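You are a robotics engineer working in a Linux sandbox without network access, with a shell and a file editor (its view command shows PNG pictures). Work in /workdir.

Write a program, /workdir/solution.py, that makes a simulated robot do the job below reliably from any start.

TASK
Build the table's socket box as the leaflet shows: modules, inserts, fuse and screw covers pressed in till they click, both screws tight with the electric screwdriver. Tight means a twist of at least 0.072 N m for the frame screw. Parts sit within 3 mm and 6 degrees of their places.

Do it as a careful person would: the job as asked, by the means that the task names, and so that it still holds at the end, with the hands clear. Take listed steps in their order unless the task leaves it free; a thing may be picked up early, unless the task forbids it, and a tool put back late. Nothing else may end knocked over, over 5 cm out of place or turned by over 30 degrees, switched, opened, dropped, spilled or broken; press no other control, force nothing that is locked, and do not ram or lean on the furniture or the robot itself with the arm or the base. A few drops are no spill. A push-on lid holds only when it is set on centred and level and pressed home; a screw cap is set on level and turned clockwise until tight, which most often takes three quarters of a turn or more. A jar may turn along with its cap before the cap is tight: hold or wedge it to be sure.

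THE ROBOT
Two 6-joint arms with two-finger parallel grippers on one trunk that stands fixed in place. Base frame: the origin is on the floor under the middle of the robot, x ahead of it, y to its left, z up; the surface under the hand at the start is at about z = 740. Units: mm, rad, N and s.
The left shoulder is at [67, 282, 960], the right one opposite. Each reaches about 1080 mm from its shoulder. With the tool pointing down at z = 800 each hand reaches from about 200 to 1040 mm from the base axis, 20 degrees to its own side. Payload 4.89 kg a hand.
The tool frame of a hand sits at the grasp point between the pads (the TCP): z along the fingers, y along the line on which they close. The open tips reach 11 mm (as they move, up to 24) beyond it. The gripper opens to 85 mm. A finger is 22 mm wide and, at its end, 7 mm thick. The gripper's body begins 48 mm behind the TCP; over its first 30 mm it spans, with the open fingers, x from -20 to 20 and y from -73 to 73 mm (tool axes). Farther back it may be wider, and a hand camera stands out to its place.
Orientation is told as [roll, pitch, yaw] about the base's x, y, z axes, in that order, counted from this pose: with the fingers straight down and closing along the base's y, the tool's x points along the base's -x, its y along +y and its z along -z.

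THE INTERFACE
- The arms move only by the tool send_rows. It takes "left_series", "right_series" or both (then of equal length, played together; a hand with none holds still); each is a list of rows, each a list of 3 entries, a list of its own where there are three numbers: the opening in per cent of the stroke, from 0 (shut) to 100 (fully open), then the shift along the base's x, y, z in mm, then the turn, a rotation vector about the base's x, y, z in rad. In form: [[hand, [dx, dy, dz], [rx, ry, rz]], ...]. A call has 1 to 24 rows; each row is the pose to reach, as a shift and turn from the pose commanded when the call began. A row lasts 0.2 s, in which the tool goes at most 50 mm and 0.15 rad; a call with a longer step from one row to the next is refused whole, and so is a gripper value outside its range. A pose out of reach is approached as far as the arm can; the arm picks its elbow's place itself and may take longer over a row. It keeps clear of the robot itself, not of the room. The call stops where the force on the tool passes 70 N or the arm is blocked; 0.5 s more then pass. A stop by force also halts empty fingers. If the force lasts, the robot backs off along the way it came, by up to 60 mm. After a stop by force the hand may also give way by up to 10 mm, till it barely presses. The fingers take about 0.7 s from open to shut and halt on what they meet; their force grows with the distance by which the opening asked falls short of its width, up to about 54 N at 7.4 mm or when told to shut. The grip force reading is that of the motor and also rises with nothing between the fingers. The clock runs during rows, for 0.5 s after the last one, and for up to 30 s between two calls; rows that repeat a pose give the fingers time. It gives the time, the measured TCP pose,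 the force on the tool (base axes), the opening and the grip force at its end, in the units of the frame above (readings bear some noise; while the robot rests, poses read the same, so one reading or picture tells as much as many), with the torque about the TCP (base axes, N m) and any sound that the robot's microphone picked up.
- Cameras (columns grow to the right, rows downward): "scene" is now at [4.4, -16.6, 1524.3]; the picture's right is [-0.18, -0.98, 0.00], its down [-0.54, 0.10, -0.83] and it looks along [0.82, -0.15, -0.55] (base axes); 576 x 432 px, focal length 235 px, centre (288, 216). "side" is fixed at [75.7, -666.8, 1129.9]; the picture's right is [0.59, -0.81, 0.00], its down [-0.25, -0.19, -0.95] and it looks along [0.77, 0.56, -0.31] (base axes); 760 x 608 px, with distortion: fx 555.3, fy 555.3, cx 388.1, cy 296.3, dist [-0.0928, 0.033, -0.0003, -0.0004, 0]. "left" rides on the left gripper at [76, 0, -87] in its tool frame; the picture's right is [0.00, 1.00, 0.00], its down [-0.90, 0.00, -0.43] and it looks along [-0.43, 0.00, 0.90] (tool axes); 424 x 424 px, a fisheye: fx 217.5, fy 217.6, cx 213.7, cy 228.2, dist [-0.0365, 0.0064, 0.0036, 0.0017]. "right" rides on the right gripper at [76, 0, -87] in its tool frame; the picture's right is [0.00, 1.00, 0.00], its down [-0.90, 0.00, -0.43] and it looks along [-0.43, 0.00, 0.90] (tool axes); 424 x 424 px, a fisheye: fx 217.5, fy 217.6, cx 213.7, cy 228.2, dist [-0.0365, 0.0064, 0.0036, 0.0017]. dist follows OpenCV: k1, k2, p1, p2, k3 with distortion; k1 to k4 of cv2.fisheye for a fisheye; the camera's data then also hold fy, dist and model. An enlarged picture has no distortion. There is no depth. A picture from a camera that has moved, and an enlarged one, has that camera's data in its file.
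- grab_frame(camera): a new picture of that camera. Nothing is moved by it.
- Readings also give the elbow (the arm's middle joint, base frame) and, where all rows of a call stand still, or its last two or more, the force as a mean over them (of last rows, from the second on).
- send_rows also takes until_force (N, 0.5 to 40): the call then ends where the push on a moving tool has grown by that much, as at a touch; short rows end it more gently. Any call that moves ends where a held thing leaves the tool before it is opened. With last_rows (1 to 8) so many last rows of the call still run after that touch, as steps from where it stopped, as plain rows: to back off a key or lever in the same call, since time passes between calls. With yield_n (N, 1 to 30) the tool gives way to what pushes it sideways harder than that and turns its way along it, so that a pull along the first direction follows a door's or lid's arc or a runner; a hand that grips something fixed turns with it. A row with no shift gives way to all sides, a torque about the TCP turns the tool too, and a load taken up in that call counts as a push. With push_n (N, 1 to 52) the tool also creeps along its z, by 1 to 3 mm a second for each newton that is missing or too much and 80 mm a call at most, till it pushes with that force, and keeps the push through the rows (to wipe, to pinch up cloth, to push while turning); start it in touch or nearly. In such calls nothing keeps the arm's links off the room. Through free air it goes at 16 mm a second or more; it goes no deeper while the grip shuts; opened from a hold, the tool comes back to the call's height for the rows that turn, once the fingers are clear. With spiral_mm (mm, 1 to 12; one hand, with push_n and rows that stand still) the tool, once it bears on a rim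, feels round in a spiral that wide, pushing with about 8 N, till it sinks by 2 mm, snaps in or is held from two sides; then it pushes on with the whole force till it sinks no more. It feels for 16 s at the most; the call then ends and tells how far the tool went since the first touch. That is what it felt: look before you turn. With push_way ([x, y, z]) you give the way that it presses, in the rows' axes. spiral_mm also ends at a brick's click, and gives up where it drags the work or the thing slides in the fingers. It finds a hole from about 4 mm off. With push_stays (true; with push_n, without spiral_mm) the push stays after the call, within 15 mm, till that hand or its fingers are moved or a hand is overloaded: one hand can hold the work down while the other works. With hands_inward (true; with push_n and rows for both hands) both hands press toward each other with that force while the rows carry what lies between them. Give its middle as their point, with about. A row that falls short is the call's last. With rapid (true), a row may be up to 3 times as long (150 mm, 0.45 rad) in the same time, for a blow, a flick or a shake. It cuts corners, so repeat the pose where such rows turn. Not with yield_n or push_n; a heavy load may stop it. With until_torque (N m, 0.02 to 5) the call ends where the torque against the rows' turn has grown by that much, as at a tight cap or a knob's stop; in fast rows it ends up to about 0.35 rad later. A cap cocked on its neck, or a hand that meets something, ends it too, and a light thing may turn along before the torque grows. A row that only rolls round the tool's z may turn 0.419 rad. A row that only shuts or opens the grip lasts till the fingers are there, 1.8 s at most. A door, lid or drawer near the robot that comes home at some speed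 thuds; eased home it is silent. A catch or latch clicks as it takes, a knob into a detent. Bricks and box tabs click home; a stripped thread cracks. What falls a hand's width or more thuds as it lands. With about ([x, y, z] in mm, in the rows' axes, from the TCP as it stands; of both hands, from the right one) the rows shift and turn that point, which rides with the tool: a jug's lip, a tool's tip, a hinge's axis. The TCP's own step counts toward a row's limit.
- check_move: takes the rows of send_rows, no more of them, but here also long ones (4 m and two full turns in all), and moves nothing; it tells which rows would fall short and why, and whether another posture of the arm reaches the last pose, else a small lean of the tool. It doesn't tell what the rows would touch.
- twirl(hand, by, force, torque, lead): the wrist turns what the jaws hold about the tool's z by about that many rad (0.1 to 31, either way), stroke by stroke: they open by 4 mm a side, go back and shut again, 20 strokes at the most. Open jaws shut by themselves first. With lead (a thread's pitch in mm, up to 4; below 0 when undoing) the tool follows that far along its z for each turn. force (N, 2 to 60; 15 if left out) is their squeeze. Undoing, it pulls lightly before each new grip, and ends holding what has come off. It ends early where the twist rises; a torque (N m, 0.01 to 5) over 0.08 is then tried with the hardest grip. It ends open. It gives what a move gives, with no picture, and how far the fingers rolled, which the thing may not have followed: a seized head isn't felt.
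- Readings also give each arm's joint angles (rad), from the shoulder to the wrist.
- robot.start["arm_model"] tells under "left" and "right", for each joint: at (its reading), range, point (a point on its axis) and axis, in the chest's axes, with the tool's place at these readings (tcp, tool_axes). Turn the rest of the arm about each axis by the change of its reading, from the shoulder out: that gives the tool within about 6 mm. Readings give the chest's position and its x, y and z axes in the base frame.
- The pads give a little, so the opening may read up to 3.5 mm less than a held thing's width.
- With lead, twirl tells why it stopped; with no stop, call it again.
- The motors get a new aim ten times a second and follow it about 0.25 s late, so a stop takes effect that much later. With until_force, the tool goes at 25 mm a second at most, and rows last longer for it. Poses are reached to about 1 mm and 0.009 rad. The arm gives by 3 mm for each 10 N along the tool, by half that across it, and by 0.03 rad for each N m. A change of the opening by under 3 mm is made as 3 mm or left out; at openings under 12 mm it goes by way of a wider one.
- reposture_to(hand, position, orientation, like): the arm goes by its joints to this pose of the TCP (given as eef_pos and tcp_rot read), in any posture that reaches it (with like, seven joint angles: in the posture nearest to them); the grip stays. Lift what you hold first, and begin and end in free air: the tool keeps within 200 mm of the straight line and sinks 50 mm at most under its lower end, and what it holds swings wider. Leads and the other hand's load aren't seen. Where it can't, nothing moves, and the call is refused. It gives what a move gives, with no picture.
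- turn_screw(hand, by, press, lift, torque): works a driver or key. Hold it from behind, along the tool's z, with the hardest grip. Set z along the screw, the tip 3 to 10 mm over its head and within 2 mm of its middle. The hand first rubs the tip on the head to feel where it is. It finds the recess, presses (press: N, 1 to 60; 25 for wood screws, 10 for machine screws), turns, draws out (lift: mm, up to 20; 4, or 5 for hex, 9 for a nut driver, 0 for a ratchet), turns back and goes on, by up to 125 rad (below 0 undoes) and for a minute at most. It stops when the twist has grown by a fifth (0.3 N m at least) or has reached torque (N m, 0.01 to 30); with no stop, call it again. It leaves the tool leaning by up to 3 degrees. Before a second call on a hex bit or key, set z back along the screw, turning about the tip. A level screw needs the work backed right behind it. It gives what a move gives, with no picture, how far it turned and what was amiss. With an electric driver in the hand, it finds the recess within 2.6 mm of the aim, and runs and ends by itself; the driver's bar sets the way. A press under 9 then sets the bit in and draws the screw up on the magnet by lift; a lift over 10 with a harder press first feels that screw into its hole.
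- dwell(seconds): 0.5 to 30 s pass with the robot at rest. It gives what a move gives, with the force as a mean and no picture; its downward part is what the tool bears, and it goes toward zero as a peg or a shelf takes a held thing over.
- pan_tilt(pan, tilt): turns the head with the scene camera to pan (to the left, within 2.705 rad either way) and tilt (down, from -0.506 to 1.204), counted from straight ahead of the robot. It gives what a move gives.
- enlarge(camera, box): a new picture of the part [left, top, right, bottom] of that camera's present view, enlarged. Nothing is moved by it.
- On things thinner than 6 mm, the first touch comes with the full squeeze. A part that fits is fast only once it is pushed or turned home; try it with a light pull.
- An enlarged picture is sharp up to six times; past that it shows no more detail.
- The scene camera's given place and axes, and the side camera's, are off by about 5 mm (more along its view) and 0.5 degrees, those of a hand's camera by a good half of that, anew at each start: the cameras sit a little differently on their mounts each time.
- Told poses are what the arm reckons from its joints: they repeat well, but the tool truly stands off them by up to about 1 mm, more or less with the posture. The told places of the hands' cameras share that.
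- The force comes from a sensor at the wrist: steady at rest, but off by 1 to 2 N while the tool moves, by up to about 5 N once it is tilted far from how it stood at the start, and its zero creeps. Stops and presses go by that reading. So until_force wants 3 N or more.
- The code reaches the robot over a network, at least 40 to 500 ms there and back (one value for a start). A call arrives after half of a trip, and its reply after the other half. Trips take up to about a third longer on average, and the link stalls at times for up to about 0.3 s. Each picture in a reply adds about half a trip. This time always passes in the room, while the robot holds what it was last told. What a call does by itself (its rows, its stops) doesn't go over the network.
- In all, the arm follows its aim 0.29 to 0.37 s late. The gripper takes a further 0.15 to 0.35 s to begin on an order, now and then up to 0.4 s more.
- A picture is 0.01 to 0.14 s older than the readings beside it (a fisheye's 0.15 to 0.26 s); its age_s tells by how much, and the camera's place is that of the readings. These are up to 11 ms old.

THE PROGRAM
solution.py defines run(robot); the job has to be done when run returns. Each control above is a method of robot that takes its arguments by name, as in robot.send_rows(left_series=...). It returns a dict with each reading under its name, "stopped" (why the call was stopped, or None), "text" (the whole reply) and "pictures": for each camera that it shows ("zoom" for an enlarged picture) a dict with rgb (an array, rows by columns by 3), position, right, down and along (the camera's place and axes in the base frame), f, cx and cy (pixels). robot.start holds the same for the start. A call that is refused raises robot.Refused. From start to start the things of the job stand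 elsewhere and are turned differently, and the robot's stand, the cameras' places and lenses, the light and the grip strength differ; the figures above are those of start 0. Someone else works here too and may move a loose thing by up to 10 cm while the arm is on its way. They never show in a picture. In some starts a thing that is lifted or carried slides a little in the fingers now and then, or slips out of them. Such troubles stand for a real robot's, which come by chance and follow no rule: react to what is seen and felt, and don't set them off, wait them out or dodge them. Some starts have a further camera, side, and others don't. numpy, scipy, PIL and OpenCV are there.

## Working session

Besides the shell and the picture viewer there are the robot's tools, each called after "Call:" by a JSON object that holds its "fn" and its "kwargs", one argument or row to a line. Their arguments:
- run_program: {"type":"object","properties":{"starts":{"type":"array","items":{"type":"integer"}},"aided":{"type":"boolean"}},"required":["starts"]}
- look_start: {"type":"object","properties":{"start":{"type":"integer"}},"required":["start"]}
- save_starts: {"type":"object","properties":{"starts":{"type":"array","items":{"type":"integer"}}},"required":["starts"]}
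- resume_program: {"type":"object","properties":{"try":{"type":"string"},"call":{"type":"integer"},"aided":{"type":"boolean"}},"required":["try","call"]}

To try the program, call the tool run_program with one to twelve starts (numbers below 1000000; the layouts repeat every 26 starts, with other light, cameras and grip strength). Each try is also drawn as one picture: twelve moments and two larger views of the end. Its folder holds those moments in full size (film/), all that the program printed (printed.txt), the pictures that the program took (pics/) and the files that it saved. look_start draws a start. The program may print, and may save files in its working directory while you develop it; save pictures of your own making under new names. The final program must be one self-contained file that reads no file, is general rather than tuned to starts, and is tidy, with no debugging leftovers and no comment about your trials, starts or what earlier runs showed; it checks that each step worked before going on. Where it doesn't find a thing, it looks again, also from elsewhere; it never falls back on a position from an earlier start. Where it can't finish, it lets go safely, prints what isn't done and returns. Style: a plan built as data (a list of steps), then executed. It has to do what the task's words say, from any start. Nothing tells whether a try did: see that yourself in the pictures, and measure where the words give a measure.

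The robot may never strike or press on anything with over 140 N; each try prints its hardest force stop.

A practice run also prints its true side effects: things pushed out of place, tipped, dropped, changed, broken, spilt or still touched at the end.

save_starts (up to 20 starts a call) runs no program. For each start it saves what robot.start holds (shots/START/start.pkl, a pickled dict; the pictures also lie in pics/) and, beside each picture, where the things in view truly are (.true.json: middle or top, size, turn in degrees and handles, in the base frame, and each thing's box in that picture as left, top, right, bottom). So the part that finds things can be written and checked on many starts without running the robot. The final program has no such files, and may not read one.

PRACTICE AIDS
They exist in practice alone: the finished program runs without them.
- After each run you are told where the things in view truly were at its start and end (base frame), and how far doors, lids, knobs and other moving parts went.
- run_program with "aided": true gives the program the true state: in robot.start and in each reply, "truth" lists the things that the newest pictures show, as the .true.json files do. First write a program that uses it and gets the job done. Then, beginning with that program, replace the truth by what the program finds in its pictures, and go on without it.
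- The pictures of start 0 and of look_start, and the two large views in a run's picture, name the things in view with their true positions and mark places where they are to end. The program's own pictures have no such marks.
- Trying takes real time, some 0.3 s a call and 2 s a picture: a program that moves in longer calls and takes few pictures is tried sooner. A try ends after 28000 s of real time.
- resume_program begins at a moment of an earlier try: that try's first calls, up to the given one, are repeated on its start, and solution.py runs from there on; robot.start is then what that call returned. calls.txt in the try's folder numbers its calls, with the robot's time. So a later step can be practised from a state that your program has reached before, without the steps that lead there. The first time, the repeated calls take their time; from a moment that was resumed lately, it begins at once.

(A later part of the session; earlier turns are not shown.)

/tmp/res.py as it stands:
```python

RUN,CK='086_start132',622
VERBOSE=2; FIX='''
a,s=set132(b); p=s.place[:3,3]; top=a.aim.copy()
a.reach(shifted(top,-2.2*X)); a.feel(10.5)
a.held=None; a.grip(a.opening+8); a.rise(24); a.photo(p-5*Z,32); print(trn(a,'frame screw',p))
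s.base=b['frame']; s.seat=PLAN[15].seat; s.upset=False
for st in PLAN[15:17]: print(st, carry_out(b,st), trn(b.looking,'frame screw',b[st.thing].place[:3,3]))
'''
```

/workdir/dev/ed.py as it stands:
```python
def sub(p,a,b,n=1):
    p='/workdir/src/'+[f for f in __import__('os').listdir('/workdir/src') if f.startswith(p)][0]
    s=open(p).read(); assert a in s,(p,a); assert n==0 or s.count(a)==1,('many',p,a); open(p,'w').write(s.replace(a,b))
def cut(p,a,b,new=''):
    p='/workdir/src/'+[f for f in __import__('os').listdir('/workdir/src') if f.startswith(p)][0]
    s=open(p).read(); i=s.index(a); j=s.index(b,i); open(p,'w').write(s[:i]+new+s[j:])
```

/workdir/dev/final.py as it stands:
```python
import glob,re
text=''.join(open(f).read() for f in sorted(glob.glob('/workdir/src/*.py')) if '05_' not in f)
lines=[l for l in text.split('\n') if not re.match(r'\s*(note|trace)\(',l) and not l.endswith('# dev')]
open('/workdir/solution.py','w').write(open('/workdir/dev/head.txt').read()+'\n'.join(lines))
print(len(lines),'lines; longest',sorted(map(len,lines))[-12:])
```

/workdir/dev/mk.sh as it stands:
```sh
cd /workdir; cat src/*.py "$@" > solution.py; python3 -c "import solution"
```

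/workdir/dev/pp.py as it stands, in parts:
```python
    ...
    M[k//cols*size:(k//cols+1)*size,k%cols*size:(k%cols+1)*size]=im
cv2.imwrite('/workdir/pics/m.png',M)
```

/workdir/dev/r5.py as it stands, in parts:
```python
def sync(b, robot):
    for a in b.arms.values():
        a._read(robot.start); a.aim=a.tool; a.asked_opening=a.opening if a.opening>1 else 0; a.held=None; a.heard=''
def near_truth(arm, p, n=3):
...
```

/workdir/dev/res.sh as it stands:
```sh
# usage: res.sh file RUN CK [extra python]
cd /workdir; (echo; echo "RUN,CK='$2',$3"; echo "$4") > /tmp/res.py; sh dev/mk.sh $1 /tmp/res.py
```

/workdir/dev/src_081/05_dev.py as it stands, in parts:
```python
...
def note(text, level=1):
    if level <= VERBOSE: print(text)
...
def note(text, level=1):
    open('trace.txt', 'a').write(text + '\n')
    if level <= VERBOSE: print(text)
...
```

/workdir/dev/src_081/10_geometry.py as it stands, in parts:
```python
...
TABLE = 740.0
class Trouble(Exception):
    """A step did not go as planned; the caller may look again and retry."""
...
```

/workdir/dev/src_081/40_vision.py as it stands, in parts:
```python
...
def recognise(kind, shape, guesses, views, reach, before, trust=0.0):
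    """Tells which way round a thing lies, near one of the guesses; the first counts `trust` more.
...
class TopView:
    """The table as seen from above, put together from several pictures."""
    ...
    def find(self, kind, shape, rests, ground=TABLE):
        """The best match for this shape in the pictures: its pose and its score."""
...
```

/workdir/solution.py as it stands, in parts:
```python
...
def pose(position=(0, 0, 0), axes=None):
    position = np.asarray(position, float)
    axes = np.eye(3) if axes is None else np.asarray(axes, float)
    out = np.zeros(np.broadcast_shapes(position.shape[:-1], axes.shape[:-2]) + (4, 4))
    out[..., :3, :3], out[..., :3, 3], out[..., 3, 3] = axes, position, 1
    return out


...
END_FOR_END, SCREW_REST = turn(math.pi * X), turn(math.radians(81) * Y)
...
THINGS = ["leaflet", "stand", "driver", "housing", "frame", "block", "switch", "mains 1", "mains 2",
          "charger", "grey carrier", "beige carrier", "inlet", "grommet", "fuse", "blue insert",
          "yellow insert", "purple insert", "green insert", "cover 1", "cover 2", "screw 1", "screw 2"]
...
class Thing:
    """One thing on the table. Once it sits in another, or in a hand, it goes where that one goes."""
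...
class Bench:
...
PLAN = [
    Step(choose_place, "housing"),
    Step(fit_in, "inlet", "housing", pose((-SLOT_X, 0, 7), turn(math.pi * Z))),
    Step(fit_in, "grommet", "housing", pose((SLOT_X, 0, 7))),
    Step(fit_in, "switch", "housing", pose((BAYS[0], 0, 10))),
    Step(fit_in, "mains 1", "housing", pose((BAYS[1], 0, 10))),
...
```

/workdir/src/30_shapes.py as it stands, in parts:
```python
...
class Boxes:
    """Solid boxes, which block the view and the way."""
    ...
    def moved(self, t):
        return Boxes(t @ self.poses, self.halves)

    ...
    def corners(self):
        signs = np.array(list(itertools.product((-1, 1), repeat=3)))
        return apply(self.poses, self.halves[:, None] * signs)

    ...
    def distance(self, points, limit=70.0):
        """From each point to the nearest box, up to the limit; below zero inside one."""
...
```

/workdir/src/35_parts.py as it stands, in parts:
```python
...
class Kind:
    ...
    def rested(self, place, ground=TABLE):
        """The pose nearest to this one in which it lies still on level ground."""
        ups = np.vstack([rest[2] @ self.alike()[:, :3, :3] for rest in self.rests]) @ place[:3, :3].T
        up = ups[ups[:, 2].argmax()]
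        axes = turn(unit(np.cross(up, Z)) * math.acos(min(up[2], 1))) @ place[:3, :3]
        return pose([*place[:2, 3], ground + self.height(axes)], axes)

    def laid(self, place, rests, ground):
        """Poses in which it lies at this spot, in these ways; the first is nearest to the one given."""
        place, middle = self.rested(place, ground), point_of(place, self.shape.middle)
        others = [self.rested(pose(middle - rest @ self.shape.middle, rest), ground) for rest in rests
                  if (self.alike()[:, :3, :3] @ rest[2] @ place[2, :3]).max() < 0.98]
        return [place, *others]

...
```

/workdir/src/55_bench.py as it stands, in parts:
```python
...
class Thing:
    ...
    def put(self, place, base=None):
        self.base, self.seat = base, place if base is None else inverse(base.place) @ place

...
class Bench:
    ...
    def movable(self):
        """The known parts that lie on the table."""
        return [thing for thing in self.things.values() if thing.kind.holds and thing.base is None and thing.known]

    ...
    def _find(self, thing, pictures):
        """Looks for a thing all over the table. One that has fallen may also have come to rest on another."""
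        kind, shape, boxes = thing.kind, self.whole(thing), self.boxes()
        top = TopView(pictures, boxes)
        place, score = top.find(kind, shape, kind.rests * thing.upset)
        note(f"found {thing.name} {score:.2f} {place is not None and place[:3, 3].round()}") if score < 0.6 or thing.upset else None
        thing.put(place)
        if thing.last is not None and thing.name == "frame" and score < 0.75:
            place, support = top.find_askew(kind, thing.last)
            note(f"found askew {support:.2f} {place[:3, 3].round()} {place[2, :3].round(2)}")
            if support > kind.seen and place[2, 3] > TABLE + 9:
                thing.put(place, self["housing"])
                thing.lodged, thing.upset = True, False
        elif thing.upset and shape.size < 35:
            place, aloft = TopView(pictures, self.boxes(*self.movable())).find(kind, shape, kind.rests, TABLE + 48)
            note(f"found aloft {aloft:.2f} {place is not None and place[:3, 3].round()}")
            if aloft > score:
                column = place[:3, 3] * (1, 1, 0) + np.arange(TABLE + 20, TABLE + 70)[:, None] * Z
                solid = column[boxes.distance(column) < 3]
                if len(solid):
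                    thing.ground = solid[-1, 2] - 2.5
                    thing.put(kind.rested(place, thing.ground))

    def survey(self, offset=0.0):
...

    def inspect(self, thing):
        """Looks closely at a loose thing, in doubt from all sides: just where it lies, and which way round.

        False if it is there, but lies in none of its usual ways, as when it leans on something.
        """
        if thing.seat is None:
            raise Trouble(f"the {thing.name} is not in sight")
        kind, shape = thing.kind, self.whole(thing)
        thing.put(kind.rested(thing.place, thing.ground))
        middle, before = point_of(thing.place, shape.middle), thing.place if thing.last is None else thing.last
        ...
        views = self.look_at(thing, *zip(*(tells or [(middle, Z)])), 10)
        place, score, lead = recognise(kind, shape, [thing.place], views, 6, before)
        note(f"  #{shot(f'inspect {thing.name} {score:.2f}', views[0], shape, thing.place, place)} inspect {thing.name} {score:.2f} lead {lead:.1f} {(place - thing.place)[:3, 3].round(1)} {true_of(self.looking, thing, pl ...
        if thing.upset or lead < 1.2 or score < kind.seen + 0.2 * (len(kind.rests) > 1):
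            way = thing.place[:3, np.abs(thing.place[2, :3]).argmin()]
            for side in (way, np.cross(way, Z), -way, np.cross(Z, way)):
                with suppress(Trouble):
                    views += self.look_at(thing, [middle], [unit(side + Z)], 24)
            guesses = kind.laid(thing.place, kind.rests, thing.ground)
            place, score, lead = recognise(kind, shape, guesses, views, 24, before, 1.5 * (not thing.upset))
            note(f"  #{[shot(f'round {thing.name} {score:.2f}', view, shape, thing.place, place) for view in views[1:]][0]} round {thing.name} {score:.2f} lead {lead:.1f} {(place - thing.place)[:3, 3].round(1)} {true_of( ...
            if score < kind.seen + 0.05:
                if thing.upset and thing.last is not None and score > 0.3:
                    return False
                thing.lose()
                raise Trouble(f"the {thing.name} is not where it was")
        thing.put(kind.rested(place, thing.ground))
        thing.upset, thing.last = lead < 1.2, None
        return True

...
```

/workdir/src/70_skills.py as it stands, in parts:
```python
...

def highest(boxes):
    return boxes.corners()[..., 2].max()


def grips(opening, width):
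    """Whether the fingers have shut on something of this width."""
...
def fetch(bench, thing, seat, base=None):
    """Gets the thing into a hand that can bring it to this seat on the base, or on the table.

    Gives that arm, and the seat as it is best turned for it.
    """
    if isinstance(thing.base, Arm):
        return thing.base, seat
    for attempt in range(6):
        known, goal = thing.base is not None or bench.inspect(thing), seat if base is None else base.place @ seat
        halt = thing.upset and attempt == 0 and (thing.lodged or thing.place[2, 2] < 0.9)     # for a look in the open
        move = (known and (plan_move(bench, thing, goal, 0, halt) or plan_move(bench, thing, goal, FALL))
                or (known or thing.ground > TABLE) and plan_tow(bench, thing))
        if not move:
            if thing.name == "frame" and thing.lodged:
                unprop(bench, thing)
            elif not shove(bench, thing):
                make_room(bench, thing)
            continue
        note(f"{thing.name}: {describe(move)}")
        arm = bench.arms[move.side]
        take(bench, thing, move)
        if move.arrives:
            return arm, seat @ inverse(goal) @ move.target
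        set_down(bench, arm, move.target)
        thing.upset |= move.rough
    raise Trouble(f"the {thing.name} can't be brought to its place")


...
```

View /workdir/runs/102_start144/film.png

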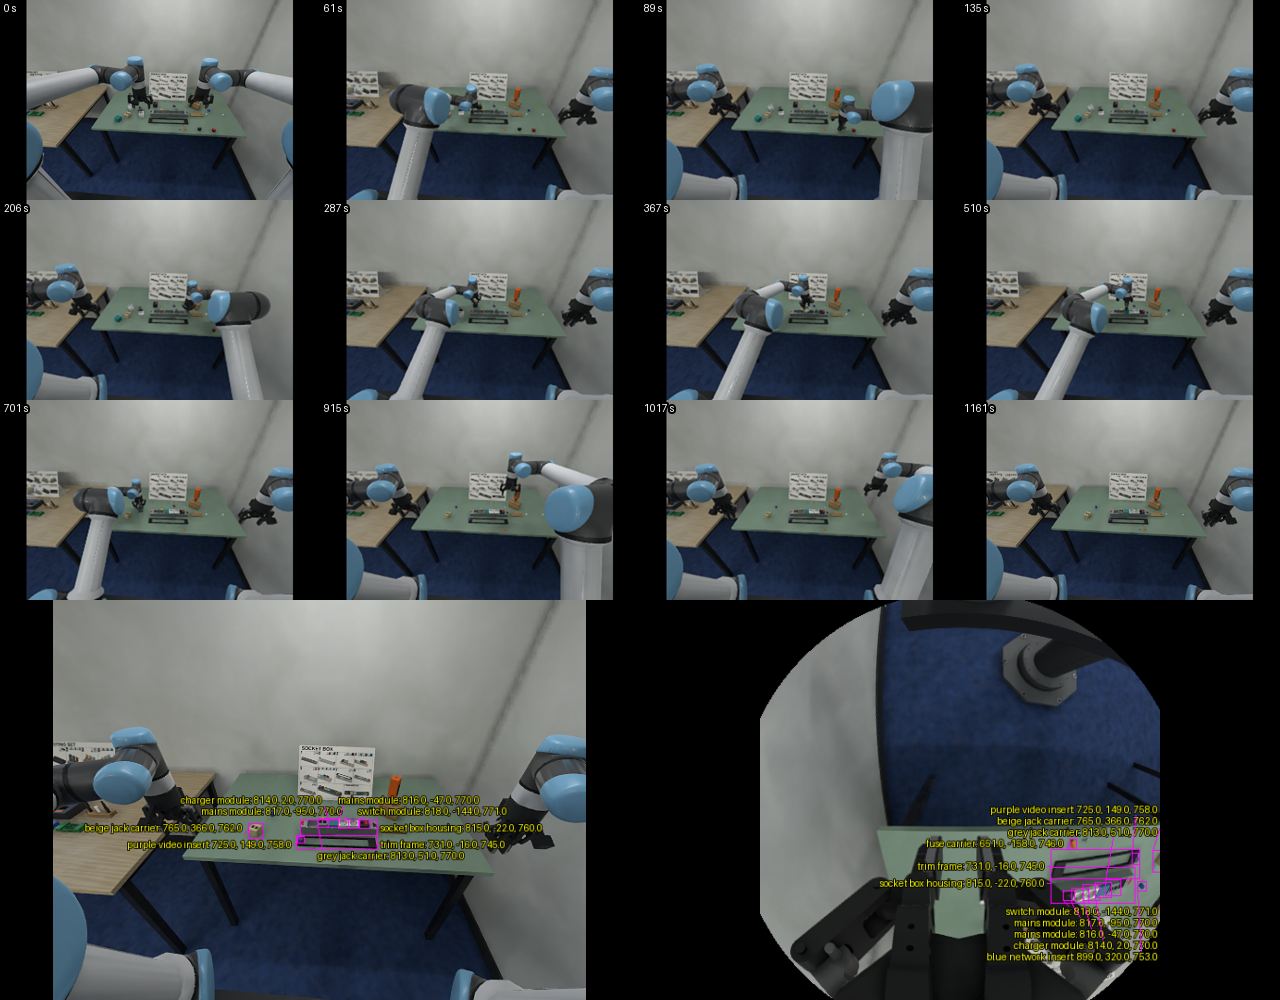

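```bash
cd /workdir; cat > /tmp/m.py <<'EOF'
import cv2,numpy as np
ims=[]
for s in (134,135,136,137,138,139,140,141,142,143,145):
    im=cv2.imread(f'runs/102_start{s}/film.png')
    import glob
    f=sorted(glob.glob(f'runs/102_start{s}/film/*.png'))[-1]
    e=cv2.imread(f); print(s,e.shape)
    h,w=e.shape[:2]
    c=e[int(h*0.30):int(h*0.68),int(w*0.27):int(w*0.77)]
    c=cv2.resize(c,(500,285),interpolation=cv2.INTER_CUBIC); cv2.putText(c,str(s),(4,20),0,0.7,(0,255,255),2); ims.append(c)
ims.append(np.zeros_like(ims[0]))
cv2.imwrite('pics/m.png',np.vstack([np.hstack(ims[i:i+3]) for i in range(0,12,3)]))
EOF
python3 /tmp/m.py; cat dev/pp.py; ls runs/102_start144/pics | grep png | tail -75 | tr '\n' ' '; awk '{print $3,$4}' runs/102_start144/calls.txt | tail -3; cat dev/offl.py
```

```text
134 (400, 640, 3)
135 (400, 640, 3)
136 (400, 640, 3)
137 (400, 640, 3)
138 (400, 640, 3)
139 (400, 640, 3)
140 (400, 640, 3)
141 (400, 640, 3)
142 (400, 640, 3)
143 (400, 640, 3)
145 (400, 640, 3)
import sys,glob,cv2,numpy as np,os
run=glob.glob(f'/workdir/runs/{sys.argv[1]}*')[-1]
fs=[glob.glob(f'{run}/pics/{int(n):03d}_*.png')[0] for n in sys.argv[2].split(',')]
size=int(sys.argv[3]) if len(sys.argv)>3 else 400; cols=min(len(fs),1600//size)
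M=np.zeros(((len(fs)+cols-1)//cols*size,cols*size,3),'u1')
for k,f in enumerate(fs):
    im=cv2.resize(cv2.imread(f),(size,size),interpolation=cv2.INTER_AREA); cv2.putText(im,os.path.basename(f)[:-4],(3,14),0,0.5,(0,255,255),1)
    M[k//cols*size:(k//cols+1)*size,k%cols*size:(k%cols+1)*size]=im
cv2.imwrite('/workdir/pics/m.png',M)
459_zoom.png 461_zoom.png 463_zoom.png 465_zoom.png 467_zoom.png 469_zoom.png 473_zoom.png 477_zoom.png 480_zoom.png 483_zoom.png 487_zoom.png 495_zoom.png 497_zoom.png 500_zoom.png 502_zoom.png 504_zoom.png 506_zoom.png 510_zoom.png 512_zoom.png 514_zoom.png 516_zoom.png 518_zoom.png 520_zoom.png 522_zoom.png 527_zoom.png 529_zoom.png 532_zoom.png 534_zoom.png 536_zoom.png 538_zoom.png 541_zoom.png 543_zoom.png 545_zoom.png 547_zoom.png 549_zoom.png 551_zoom.png 553_zoom.png 555_zoom.png 558_zoom.png 561_zoom.png 565_zoom.png 570_zoom.png 577_zoom.png 587_zoom.png 589_zoom.png 591_zoom.png 593_zoom.png 595_zoom.png 597_zoom.png 601_zoom.png 603_zoom.png 605_zoom.png 607_zoom.png 609_zoom.png 611_zoom.png 613_zoom.png 618_zoom.png 620_zoom.png 622_zoom.png 624_zoom.png 626_zoom.png 629_zoom.png 632_zoom.png 634_zoom.png 636_zoom.png 638_zoom.png 640_zoom.png 642_zoom.png 644_zoom.png 646_zoom.png 650_zoom.png 653_zoom.png 656_zoom.png 659_zoom.png 667_zoom.png s send_rows
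s send_rows
s send_rows
exec(open('/workdir/dev/lib.py').read())
def state(run,n):
    st=pickle.load(open(glob.glob(f'/workdir/runs/{run}/ck{n}.pkl')[-1],'rb'))
    b=Bench.__new__(Bench); b.things={k:Thing(k) for k in THINGS}; b.arms={}
    for s,d in st['arms'].items():
        a=b.arms[s]=Arm.__new__(Arm); a.__dict__.update(d); a.held=a.held and b.things[a.held]
    for k,(base,seat) in st['things'].items(): b[k].base,b[k].seat=base and (b.things.get(base) or b.arms[base]),seat
    for k,f in st.get('flags',{}).items(): b[k].__dict__.update(f)
    b.top=TopView.__new__(TopView); b.top.on_table=st['on_table']
    return b
def saved(run,n,arm,opening):
    d=json.load(open(f'/workdir/runs/{run}/pics/{n:03d}_zoom.json'))
    rgb=cv2.imread(f'/workdir/runs/{run}/pics/{n:03d}_zoom.png')[:,:,::-1].copy()
    tool=camera_place(d)@inverse(arm.mount)
    return Picture(rgb,arm.camera(tool),d['f'],np.array([d['cx'],d['cy']])-0.5,tool,opening,arm.table)
def rv(a,b): return np.degrees(turn_vector(a[:3,:3]@b[:3,:3].T))
```

View /workdir/pics/m.png

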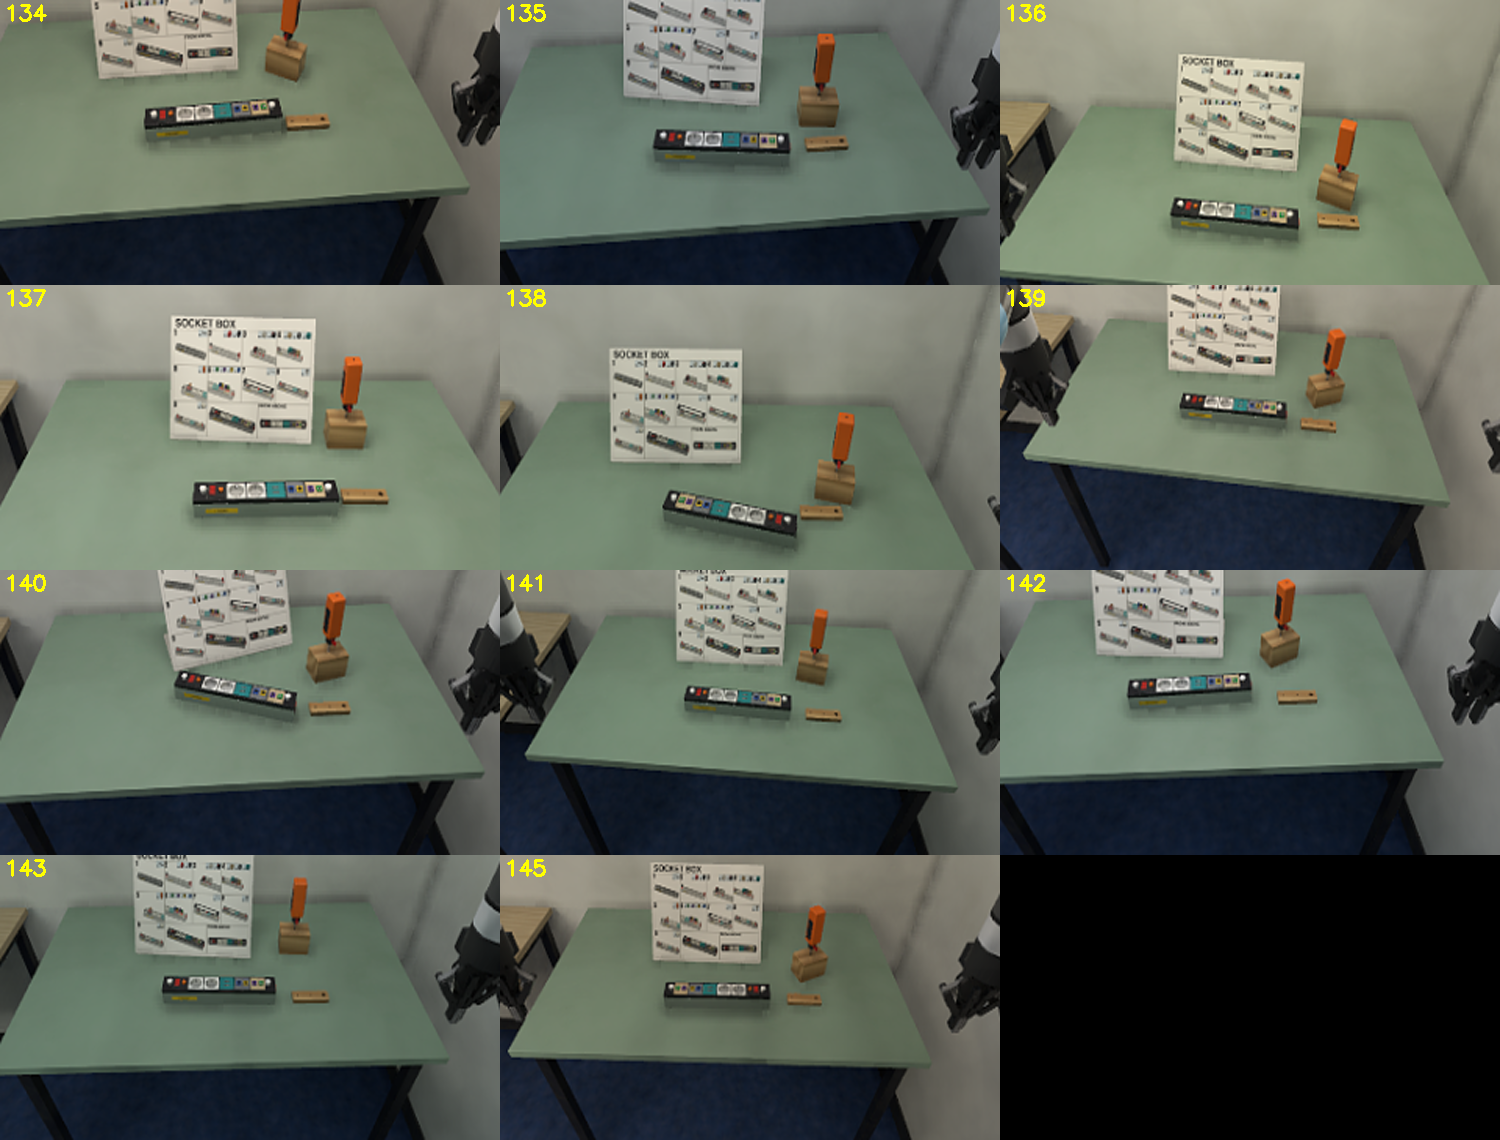

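```bash
cd /workdir; python3 dev/pp.py 102_start144 473,477,480,483,487,495,558,561,565,570,577,667 266; grep -n enlarge runs/102_start144/calls.txt | awk '{print $1":"$2}' | sed 's/^[0-9]*://' | tail -95 | head -40 | tr '\n' ' '; ls runs/102_start144/pics | grep png | tail -95 | head -40 | tr '\n' ' '
```

```text
340:667.8 342:669.8 344:671.8 346:673.6 348:675.8 350:678.6 352:686.6 356:693.2 363:707.8 376:732.0 380:743.4 384:751.2 395:773.1 397:775.3 399:777.2 401:779.0 403:781.0 405:783.2 409:790.8 411:792.7 413:794.7 415:796.5 417:798.5 419:800.5 421:810.4 423:813.2 427:820.6 430:825.6 433:830.5 436:835.5 440:849.8 448:863.9 450:865.9 452:868.1 454:869.8 456:872.7 458:874.8 462:882.9 464:884.9 466:886.9 383_zoom.png 385_zoom.png 387_zoom.png 389_zoom.png 391_zoom.png 393_zoom.png 395_zoom.png 399_zoom.png 407_zoom.png 420_zoom.png 425_zoom.png 429_zoom.png 440_zoom.png 442_zoom.png 444_zoom.png 446_zoom.png 449_zoom.png 451_zoom.png 455_zoom.png 457_zoom.png 459_zoom.png 461_zoom.png 463_zoom.png 465_zoom.png 467_zoom.png 469_zoom.png 473_zoom.png 477_zoom.png 480_zoom.png 483_zoom.png 487_zoom.png 495_zoom.png 497_zoom.png 500_zoom.png 502_zoom.png 504_zoom.png 506_zoom.png 510_zoom.png 512_zoom.png 514_zoom.png 
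```

View /workdir/pics/m.png

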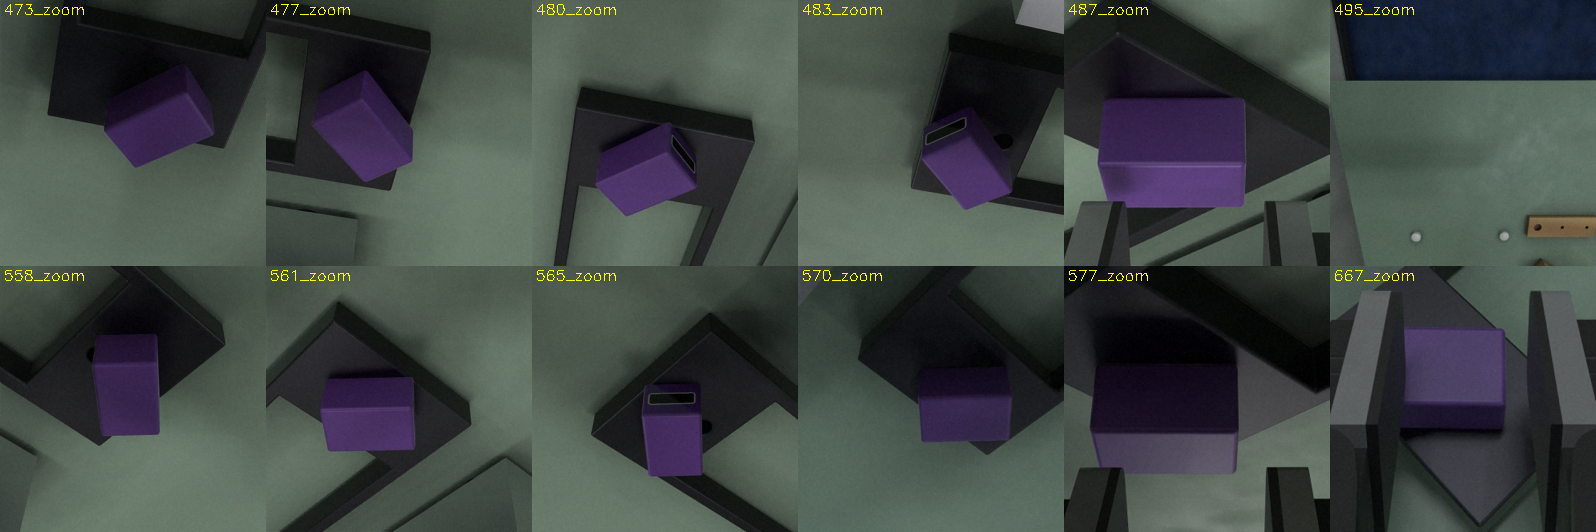

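```bash
cd /workdir; grep -n "def near" -A8 src/30_shapes.py; grep -n "class Arm" -A32 src/20_robot.py; sed -n 384,396p runs/102_start144/calls.txt
```

```text
37:    def near(self, points, distance):
38-        """Those boxes that may come within this distance of the points."""
39-        points, corners = np.reshape(points, (-1, 3)), self.corners()
40-        keep = ((corners.min(1) < points.max(0) + distance) & (corners.max(1) > points.min(0) - distance)).all(1)
41-        return Boxes(self.poses[keep], self.halves[keep])
42-
43-    def distance(self, points, limit=70.0):
44-        """From each point to the nearest box, up to the limit; below zero inside one."""
45-        flat = points.reshape(-1, 3)
117:class Arm:
118-    """One arm, with its gripper and its camera."""
119-
120-    def __init__(self, robot, side):
121-        self.robot, self.side = robot, side
122-        self.lens = robot.start["pictures"][side]
123-        self.asked_opening = STROKE
124-        self.heard = ""
125-        self._read(robot.start)
126-        self.aim, self.readings = self.tool, 1
127-        self.mount = inverse(self.tool) @ camera_place(self.lens)
128-        self.camera_fix = np.eye(4)         # from the told to the true place of the camera
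129-        self.table = None                   # the table's colour as this camera sees it
130-        self.held = None                    # the thing between the fingers
131-
132-    @property
133-    def place(self):
134-        return self.tool
135-
136-    @property
137-    def parked(self):
138-        return self.aim[0, 3] < 500
139-
140-    def _read(self, reply):
141-        def get(name):
142-            return reply[f"{self.side}_{name}"]
143-
144-        self.tool = pose(get("eef_pos"), Rotation.from_euler("xyz", get("tcp_rot")).as_matrix() @ DOWN)
145-        self.force, self.torque = np.array(get("wrist_force")), np.array(get("wrist_torque"))
146-        self.opening = get("grip_width")
147-        self.stopped = reply["stopped"]
148-        self.text = reply["text"]  # dev
149-        self.heard += "".join(line for line in reply["text"].split("\n") if line.startswith("heard"))
384 751.2 s enlarge
385 752.5 s send_rows
386 755.6 s send_rows
387 757.1 s send_rows
388 758.4 s send_rows
389 763.2 s send_rows
390 764.1 s send_rows
391 765.6 s send_rows
392 766.7 s send_rows
393 768.4 s send_rows
394 773.1 s send_rows
395 773.1 s enlarge
396 775.2 s send_rows
```

```bash
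cd /workdir; cp -r src /tmp/src_102; cat > /tmp/e.py <<'EOF'
exec(open('/workdir/dev/ed.py').read())
sub('55', '''            place, aloft = TopView(pictures, self.boxes(*self.movable())).find(kind, shape, kind.rests, TABLE + 48)
            note(f"found aloft {aloft:.2f} {place is not None and place[:3, 3].round()}")
            if aloft > score:
                column = place[:3, 3] * (1, 1, 0) + np.arange(TABLE + 20, TABLE + 70)[:, None] * Z
                solid = column[boxes.distance(column) < 3]
                if len(solid):
                    thing.ground = solid[-1, 2] - 2.5
                    thing.put(kind.rested(place, thing.ground))
''', '''            for level, bearers in ((TABLE + 11, [self["frame"]]), (TABLE + 48, self.movable())):
                place, aloft = TopView(pictures, self.boxes(thing, *bearers)).find(kind, shape, kind.rests, level)
                note(f"found aloft {level} {aloft:.2f} {place is not None and place[:3, 3].round()}")
                if aloft > score:
                    column = place[:3, 3] * (1, 1, 0) + np.arange(TABLE + 5, TABLE + 70)[:, None] * Z
                    solid = column[boxes.distance(column) < 3]
                    if len(solid) and abs(solid[-1, 2] - level) <= 28:
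                        thing.ground, score = solid[-1, 2] - 2.5, aloft
                        thing.put(kind.rested(place, thing.ground))
''')
sub('55', '''            guesses = kind.laid(thing.place, kind.rests, thing.ground)
            place, score, lead = recognise(kind, shape, guesses, views, 24, before, 1.5 * (not thing.upset))
''', '''            found = {ground: recognise(kind, shape, kind.laid(thing.place, kind.rests, ground), views, 24, before,
                                       1.5 * (not thing.upset)) for ground in self.grounds(thing)}
            note(f"  grounds {[(round(g), round(f[1], 2)) for g, f in found.items()]}", 1 + (len(found) < 2))
            thing.ground = max(found, key=lambda ground: found[ground][1] + 0.04 * (ground == thing.ground))
            place, score, lead = found[thing.ground]
''')
sub('55', '''    def inspect(self, thing):
''', '''    def grounds(self, thing):
        """The heights at which the thing may lie. One that has fallen by a flat thing may be on that, or beside it."""
        grounds = {thing.ground}
        if thing.upset and thing.ground < TABLE + 20 and thing.kind.shape.size < 100:
            for flat in (self["frame"], self["block"]):
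                boxes = flat.kind.shape.boxes.moved(flat.place) if flat.known and flat.base is None else Boxes()
                if boxes.distance(thing.place[None, :3, 3])[0] < 18:
                    grounds |= {TABLE, highest(boxes)}
        return grounds

    def inspect(self, thing):
''')
sub('70', '''def highest(boxes):
    return boxes.corners()[..., 2].max()


''', '')
EOF
python3 /tmp/e.py; sed -n 43,75p src/30_shapes.py
```

```text
    def distance(self, points, limit=70.0):
        """From each point to the nearest box, up to the limit; below zero inside one."""
        flat = points.reshape(-1, 3)
        least = np.array(np.broadcast_to(limit, points.shape[:-1]), float).ravel()
        close, corners = np.arange(len(flat)), self.corners()
        for k in np.argsort(-corners[..., 2].max(1)):
            low, high, box = corners[k].min(0), corners[k].max(0), self.poses[k]
            some = close = close[flat[close, 2] - least[close] < high[2]]
            for axis in (1, 0):
                some = some[np.abs(flat[some, axis] - box[axis, 3]) < (high - low)[axis] / 2 + least[some]]
            beyond = np.abs((flat[some] - box[:3, 3]) @ box[:3, :3]) - self.halves[k]
            outside = np.linalg.norm(np.maximum(beyond, 0), axis=1)
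            least[some] = np.minimum(least[some], outside + np.minimum(beyond.max(1), 0))
        return least.reshape(points.shape[:-1])

    def hide(self, points, eye):
        """Which of the points are hidden from the eye."""
        if not len(self.poses) or not len(points):
            return np.zeros(len(points), bool)
        back = inverse(self.poses)
        start = apply(back, points)
        rays = point_of(back, eye)[:, None] - start
        rays = np.where(np.abs(rays) < 1e-9, 1e-9, rays)
        middle, spread = -start / rays, self.halves[:, None] / np.abs(rays)
        enter, leave = (middle - spread).max(-1), (middle + spread).min(-1)
        return ((enter < leave) & (leave > 0) & (enter < 1)).any(0)


def rectangle(half_x, half_y, x=0.0, y=0.0):
    return np.array([(-half_x, -half_y), (half_x, -half_y), (half_x, half_y), (-half_x, half_y)]) + (x, y)


def circle(radius, x=0.0, y=0.0):
```

```bash
cd /workdir; cat > /tmp/e.py <<'EOF'
exec(open('/workdir/dev/ed.py').read())
sub('30', '''def rectangle(half_x''', '''def highest(boxes):
    return boxes.corners()[..., 2].max()


def rectangle(half_x''')
sub('55', '''            thing.ground = max(found, key=lambda ground: found[ground][1] + 0.04 * (ground == thing.ground))
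            place, score, lead = found[thing.ground]
''', '''            ground = max(found, key=lambda ground: found[ground][1] + 0.04 * (ground == thing.ground))
            place, score, lead = found[ground]
''')
sub('55', '''                raise Trouble(f"the {thing.name} is not where it was")
        thing.put(kind.rested(place, thing.ground))
''', '''                raise Trouble(f"the {thing.name} is not where it was")
            thing.ground = ground
        thing.put(kind.rested(place, thing.ground))
''')
sub('70', '(known or thing.ground > TABLE) and plan_tow', '(known or thing.ground > TABLE + 20) and plan_tow')
EOF
python3 /tmp/e.py
sh dev/res.sh dev/r5.py 086_start132 622 "VERBOSE=1; FIX='''
for a in b.arms.values(): a.table=None; a.camera_fix=np.eye(4)
b.things={k:Thing(k) for k in THINGS}; b.top=None
for st in PLAN[1:8]:
    t=b[st.thing]; t.base=b['housing']; t.seat=st.seat; t.clicked=True
b['grey carrier'].keyed=True
b['housing'].put(pose((815,-22,760),turn(math.radians(91)*Z)))
b['frame'].put(pose((731,-16,745.5),turn(math.radians(-89)*Z)))
b['blue insert'].put(pose((899,320,753),turn(math.radians(178)*Z)))
p=b['purple insert']; p.put(pose((730,140,800))); p.lose()
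for a in b.arms.values(): b.spread(a,STROKE)
for st in PLAN[8:9]: print(st, carry_out(b,st))
'''"; grep -n "def run" -A4 dev/r5.py
```

```text
16:def run(robot):
17-    b=restore(robot,RUN,CK); sync(b,robot)
18-    exec(FIX, dict(globals(), b=b))
19-def tru(b, arm, name='screw cover'):
20-    for cam in (arm.side,'scene'):
```

Call:
{"fn": "resume_program", "kwargs": {
  "try": "runs/102_start144",
  "call": 394,
  "aided": true
}}

```text
start 144: the program ran to its end; ended at 783 s after 23 calls; force stops 0; side effects: none; picture: runs/103_start144/film.png
truly, at the start (base frame, mm): socket box housing middle [815.0, -22.0, 760.0], turned 91.0 degrees; power inlet middle [648.0, -281.0, 753.0], turned -176.0 degrees; cable grommet middle [643.0, -394.0, 753.0], turned 153.0 degrees; trim frame middle [731.0, -16.0, 745.0], turned -89.0 degrees; switch module middle [939.0, 121.0, 763.0], turned 86.0 degrees; mains module middle [782.0, 239.0, 762.0], turned 102.0 degrees; mains module middle [878.0, 367.0, 762.0], turned 45.0 degrees; charger module middle [712.0, 442.0, 762.0], turned -115.0 degrees; grey jack carrier middle [853.0, 267.0, 762.0], turned 21.0 degrees; beige jack carrier middle [765.0, 366.0, 762.0], turned -110.0 degrees; blue network insert middle [901.0, -424.0, 747.0], turned 54.0 degrees; yellow network insert middle [879.0, 52.0, 747.0], turned -144.0 degrees; purple video insert middle [948.0, -77.0, 747.0], turned -130.0 degrees; green audio insert middle [880.0, -102.0, 747.0], turned -132.0 degrees; fuse carrier middle [651.0, -158.0, 746.0], turned 29.0 degrees; frame screw middle [642.0, -117.0, 743.0], turned -145.0 degrees
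truly, at the end (base frame, mm): socket box housing middle [815.0, -22.0, 760.0], turned 91.0 degrees; power inlet middle [819.0, -196.0, 767.0], turned -89.0 degrees; cable grommet middle [811.0, 151.0, 767.0], turned 91.0 degrees; trim frame middle [731.0, -16.0, 745.0], turned -89.0 degrees; switch module middle [818.0, -144.0, 771.0], turned 92.0 degrees; mains module middle [817.0, -95.0, 770.0], turned -88.0 degrees; mains module middle [816.0, -47.0, 770.0], turned -89.0 degrees; charger module middle [814.0, 2.0, 770.0], turned 91.0 degrees; grey jack carrier middle [813.0, 51.0, 770.0], turned 91.0 degrees; beige jack carrier middle [765.0, 366.0, 762.0], turned -110.0 degrees; blue network insert middle [899.0, 320.0, 753.0], turned 178.0 degrees; yellow network insert middle [879.0, 52.0, 747.0], turned -144.0 degrees; purple video insert middle [724.0, 149.0, 758.0], turned 115.0 degrees; green audio insert middle [880.0, -102.0, 747.0], turned -132.0 degrees; fuse carrier middle [651.0, -158.0, 746.0], turned 29.0 degrees; frame screw middle [642.0, -117.0, 743.0], turned -145.0 degrees
fit carrier the beige carrier: send_rows was refused (100.12 is not a number from 0 to 100)
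fit carrier the beige carrier: send_rows was refused (100.12 is not a number from 0 to 100)
fit carrier the beige carrier: send_rows was refused (100.12 is not a number from 0 to 100)
fit carrier the beige carrier: send_rows was refused (100.12 is not a number from 0 to 100)
fit carrier the beige carrier: send_rows was refused (100.12 is not a number from 0 to 100)
fit carrier the beige carrier: send_rows was refused (100.12 is not a number from 0 to 100)
fit carrier the beige carrier False
```

```bash
cd /workdir; grep -n "asked_opening" src/*.py; sed -i 's/a.asked_opening=a.opening if/a.asked_opening=min(a.opening,STROKE) if/' dev/r5.py; sh dev/mk.sh dev/r5.py /tmp/res.py
```

```text
src/20_robot.py:123:        self.asked_opening = STROKE
src/20_robot.py:155:            rows = [[round(100 * self.asked_opening / STROKE, 2),
src/20_robot.py:208:        self.asked_opening = float(np.clip(opening, 0, STROKE))
```

Call:
{"fn": "resume_program", "kwargs": {
  "try": "runs/102_start144",
  "call": 394,
  "aided": true
}}

```text
start 144: the program ran to its end; ended at 1032 s after 133 calls; force stops 0; side effects: none; picture: runs/104_start144/film.png
truly, at the start (base frame, mm): socket box housing middle [815.0, -22.0, 760.0], turned 91.0 degrees; power inlet middle [648.0, -281.0, 753.0], turned -176.0 degrees; cable grommet middle [643.0, -394.0, 753.0], turned 153.0 degrees; trim frame middle [731.0, -16.0, 745.0], turned -89.0 degrees; switch module middle [939.0, 121.0, 763.0], turned 86.0 degrees; mains module middle [782.0, 239.0, 762.0], turned 102.0 degrees; mains module middle [878.0, 367.0, 762.0], turned 45.0 degrees; charger module middle [712.0, 442.0, 762.0], turned -115.0 degrees; grey jack carrier middle [853.0, 267.0, 762.0],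 turned 21.0 degrees; beige jack carrier middle [765.0, 366.0, 762.0], turned -110.0 degrees; blue network insert middle [901.0, -424.0, 747.0], turned 54.0 degrees; yellow network insert middle [879.0, 52.0, 747.0], turned -144.0 degrees; purple video insert middle [948.0, -77.0, 747.0], turned -130.0 degrees; green audio insert middle [880.0, -102.0, 747.0], turned -132.0 degrees; fuse carrier middle [651.0, -158.0, 746.0], turned 29.0 degrees; frame screw middle [642.0, -117.0, 743.0], turned -145.0 degrees
truly, at the end (base frame, mm): socket box housing middle [815.0, -22.0, 760.0], turned 91.0 degrees; cable grommet middle [811.0, 151.0, 767.0], turned 91.0 degrees; trim frame middle [731.0, -16.0, 745.0], turned -89.0 degrees; switch module middle [818.0, -144.0, 771.0], turned 92.0 degrees; mains module middle [817.0, -96.0, 770.0], turned -88.0 degrees; mains module middle [816.0, -47.0, 770.0], turned -89.0 degrees; charger module middle [815.0, 2.0, 770.0], turned 91.0 degrees; grey jack carrier middle [813.0, 51.0, 770.0], turned 91.0 degrees; beige jack carrier middle [812.0, 100.0, 770.0], turned 91.0 degrees; blue network insert middle [899.0, 320.0, 753.0], turned 178.0 degrees; yellow network insert middle [879.0, 52.0, 747.0], turned -144.0 degrees; purple video insert middle [798.0, 424.0, 753.0], turned 10.0 degrees; green audio insert middle [880.0, -102.0, 747.0], turned -132.0 degrees; fuse carrier middle [651.0, -158.0, 746.0], turned 29.0 degrees; frame screw middle [642.0, -117.0, 743.0], turned -145.0 degrees; screw cover middle [844.0, -387.0, 745.0], turned 179.0 degrees
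found purple insert 0.00 False
found aloft 751.0 0.90 [724. 151. 758.]
found aloft 788.0 0.53 [719. 163. 796.]
  grounds [(749, np.float64(0.93)), (740, np.float64(0.78)), (750, np.float64(0.93))]
  #2 round purple insert 0.93 lead 4.4 [ 0.4 -1.8  0.1] true-est [-0.6  0.2  0.9] tilt 90/90
purple insert: l w17 -30>60 c2.7 via [782. 216.] z1
  #7 held 0.73 [-8.8  0.   5.2] 0.0 true-est [ 0.2 -0.1  0.5] tilt 0/0
purple insert: l w15 0>0 c0.1
  in: touched True sunk 2.3 of 16.0 force [1. 0. 0.] 
  push 0: sunk 2.3 moved [0.3 0.  0. ]  
  push 3: sunk 17.3 moved [  0.4  -0.9 -15. ] it sank and bears again, or is 
  nip left w17 stands 2.80 face 0.1
beige carrier: l w45 0>0 c0.1
  in: touched True sunk 12.5 of 29.4 force [ 1. -0.  0.] 
  press left lean 0: first 19.3, at 40 N -0.4 [-11.   4.  37.] heard: snap
fit carrier the beige carrier True
```

```bash
cd /workdir; python3 dev/final.py; python3 dev/unused.py; awk 'length>120{print FILENAME": "FNR": "$0}' solution.py; python3 -c "
exec(open('solution.py').read()); print(len(PLAN))"; diff dev/final_102.py solution.py; cp solution.py dev/final_105.py
```

```text
2658 lines; longest [119, 119, 119, 119, 119, 119, 119, 120, 120, 120, 120, 120]
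unused name run
attrs never read set()
undefined set()
22
414a415,418
> def highest(boxes):
>     return boxes.corners()[..., 2].max()
> 
> 
1626,1632c1630,1637
<             place, aloft = TopView(pictures, self.boxes(*self.movable())).find(kind, shape, kind.rests, TABLE + 48)
<             if aloft > score:
<                 column = place[:3, 3] * (1, 1, 0) + np.arange(TABLE + 20, TABLE + 70)[:, None] * Z
<                 solid = column[boxes.distance(column) < 3]
<                 if len(solid):
<                     thing.ground = solid[-1, 2] - 2.5
<                     thing.put(kind.rested(place, thing.ground))
---
>             for level, bearers in ((TABLE + 11, [self["frame"]]), (TABLE + 48, self.movable())):
>                 place, aloft = TopView(pictures, self.boxes(thing, *bearers)).find(kind, shape, kind.rests, level)
>                 if aloft > score:
>                     column = place[:3, 3] * (1, 1, 0) + np.arange(TABLE + 5, TABLE + 70)[:, None] * Z
>                     solid = column[boxes.distance(column) < 3]
>                     if len(solid) and abs(solid[-1, 2] - level) <= 28:
>                         thing.ground, score = solid[-1, 2] - 2.5, aloft
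>                         thing.put(kind.rested(place, thing.ground))
1689a1695,1704
>     def grounds(self, thing):
>         """The heights at which the thing may lie. One that has fallen by a flat thing may be on that, or beside it."""
>         grounds = {thing.ground}
>         if thing.upset and thing.ground < TABLE + 20 and thing.kind.shape.size < 100:
>             for flat in (self["frame"], self["block"]):
>                 boxes = flat.kind.shape.boxes.moved(flat.place) if flat.known and flat.base is None else Boxes()
>                 if boxes.distance(thing.place[None, :3, 3])[0] < 18:
>                     grounds |= {TABLE, highest(boxes)}
>         return grounds
> 
1709,1710c1724,1727
<             guesses = kind.laid(thing.place, kind.rests, thing.ground)
<             place, score, lead = recognise(kind, shape, guesses, views, 24, before, 1.5 * (not thing.upset))
---
>             found = {ground: recognise(kind, shape, kind.laid(thing.place, kind.rests, ground), views, 24, before,
>                                        1.5 * (not thing.upset)) for ground in self.grounds(thing)}
>             ground = max(found, key=lambda ground: found[ground][1] + 0.04 * (ground == thing.ground))
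>             place, score, lead = found[ground]
1715a1733
>             thing.ground = ground
1999,2002d2016
< def highest(boxes):
<     return boxes.corners()[..., 2].max()
< 
< 
2144c2158
<                 or (known or thing.ground > TABLE) and plan_tow(bench, thing))
---
>                 or (known or thing.ground > TABLE + 20) and plan_tow(bench, thing))
```

```bash
cd /workdir; python3 - <<'EOF'
exec(open('solution.py').read())
b=Bench.__new__(Bench); b.things={k:Thing(k) for k in THINGS}
s=b['screw 1']; s.put(pose((700,0,744),SCREW_REST)); s.upset=True
print(b.grounds(s))
b['housing'].put(pose((800,0,760))); b['frame'].put(pose((800,0,785.5)),b['housing']); b['block'].put(pose((700,28,747.5)))
print(b.grounds(s)); s.ground=790.5; print(b.grounds(s))
EOF
```

```text
{740.0}
{np.float64(755.0), 740.0}
{790.5}
```

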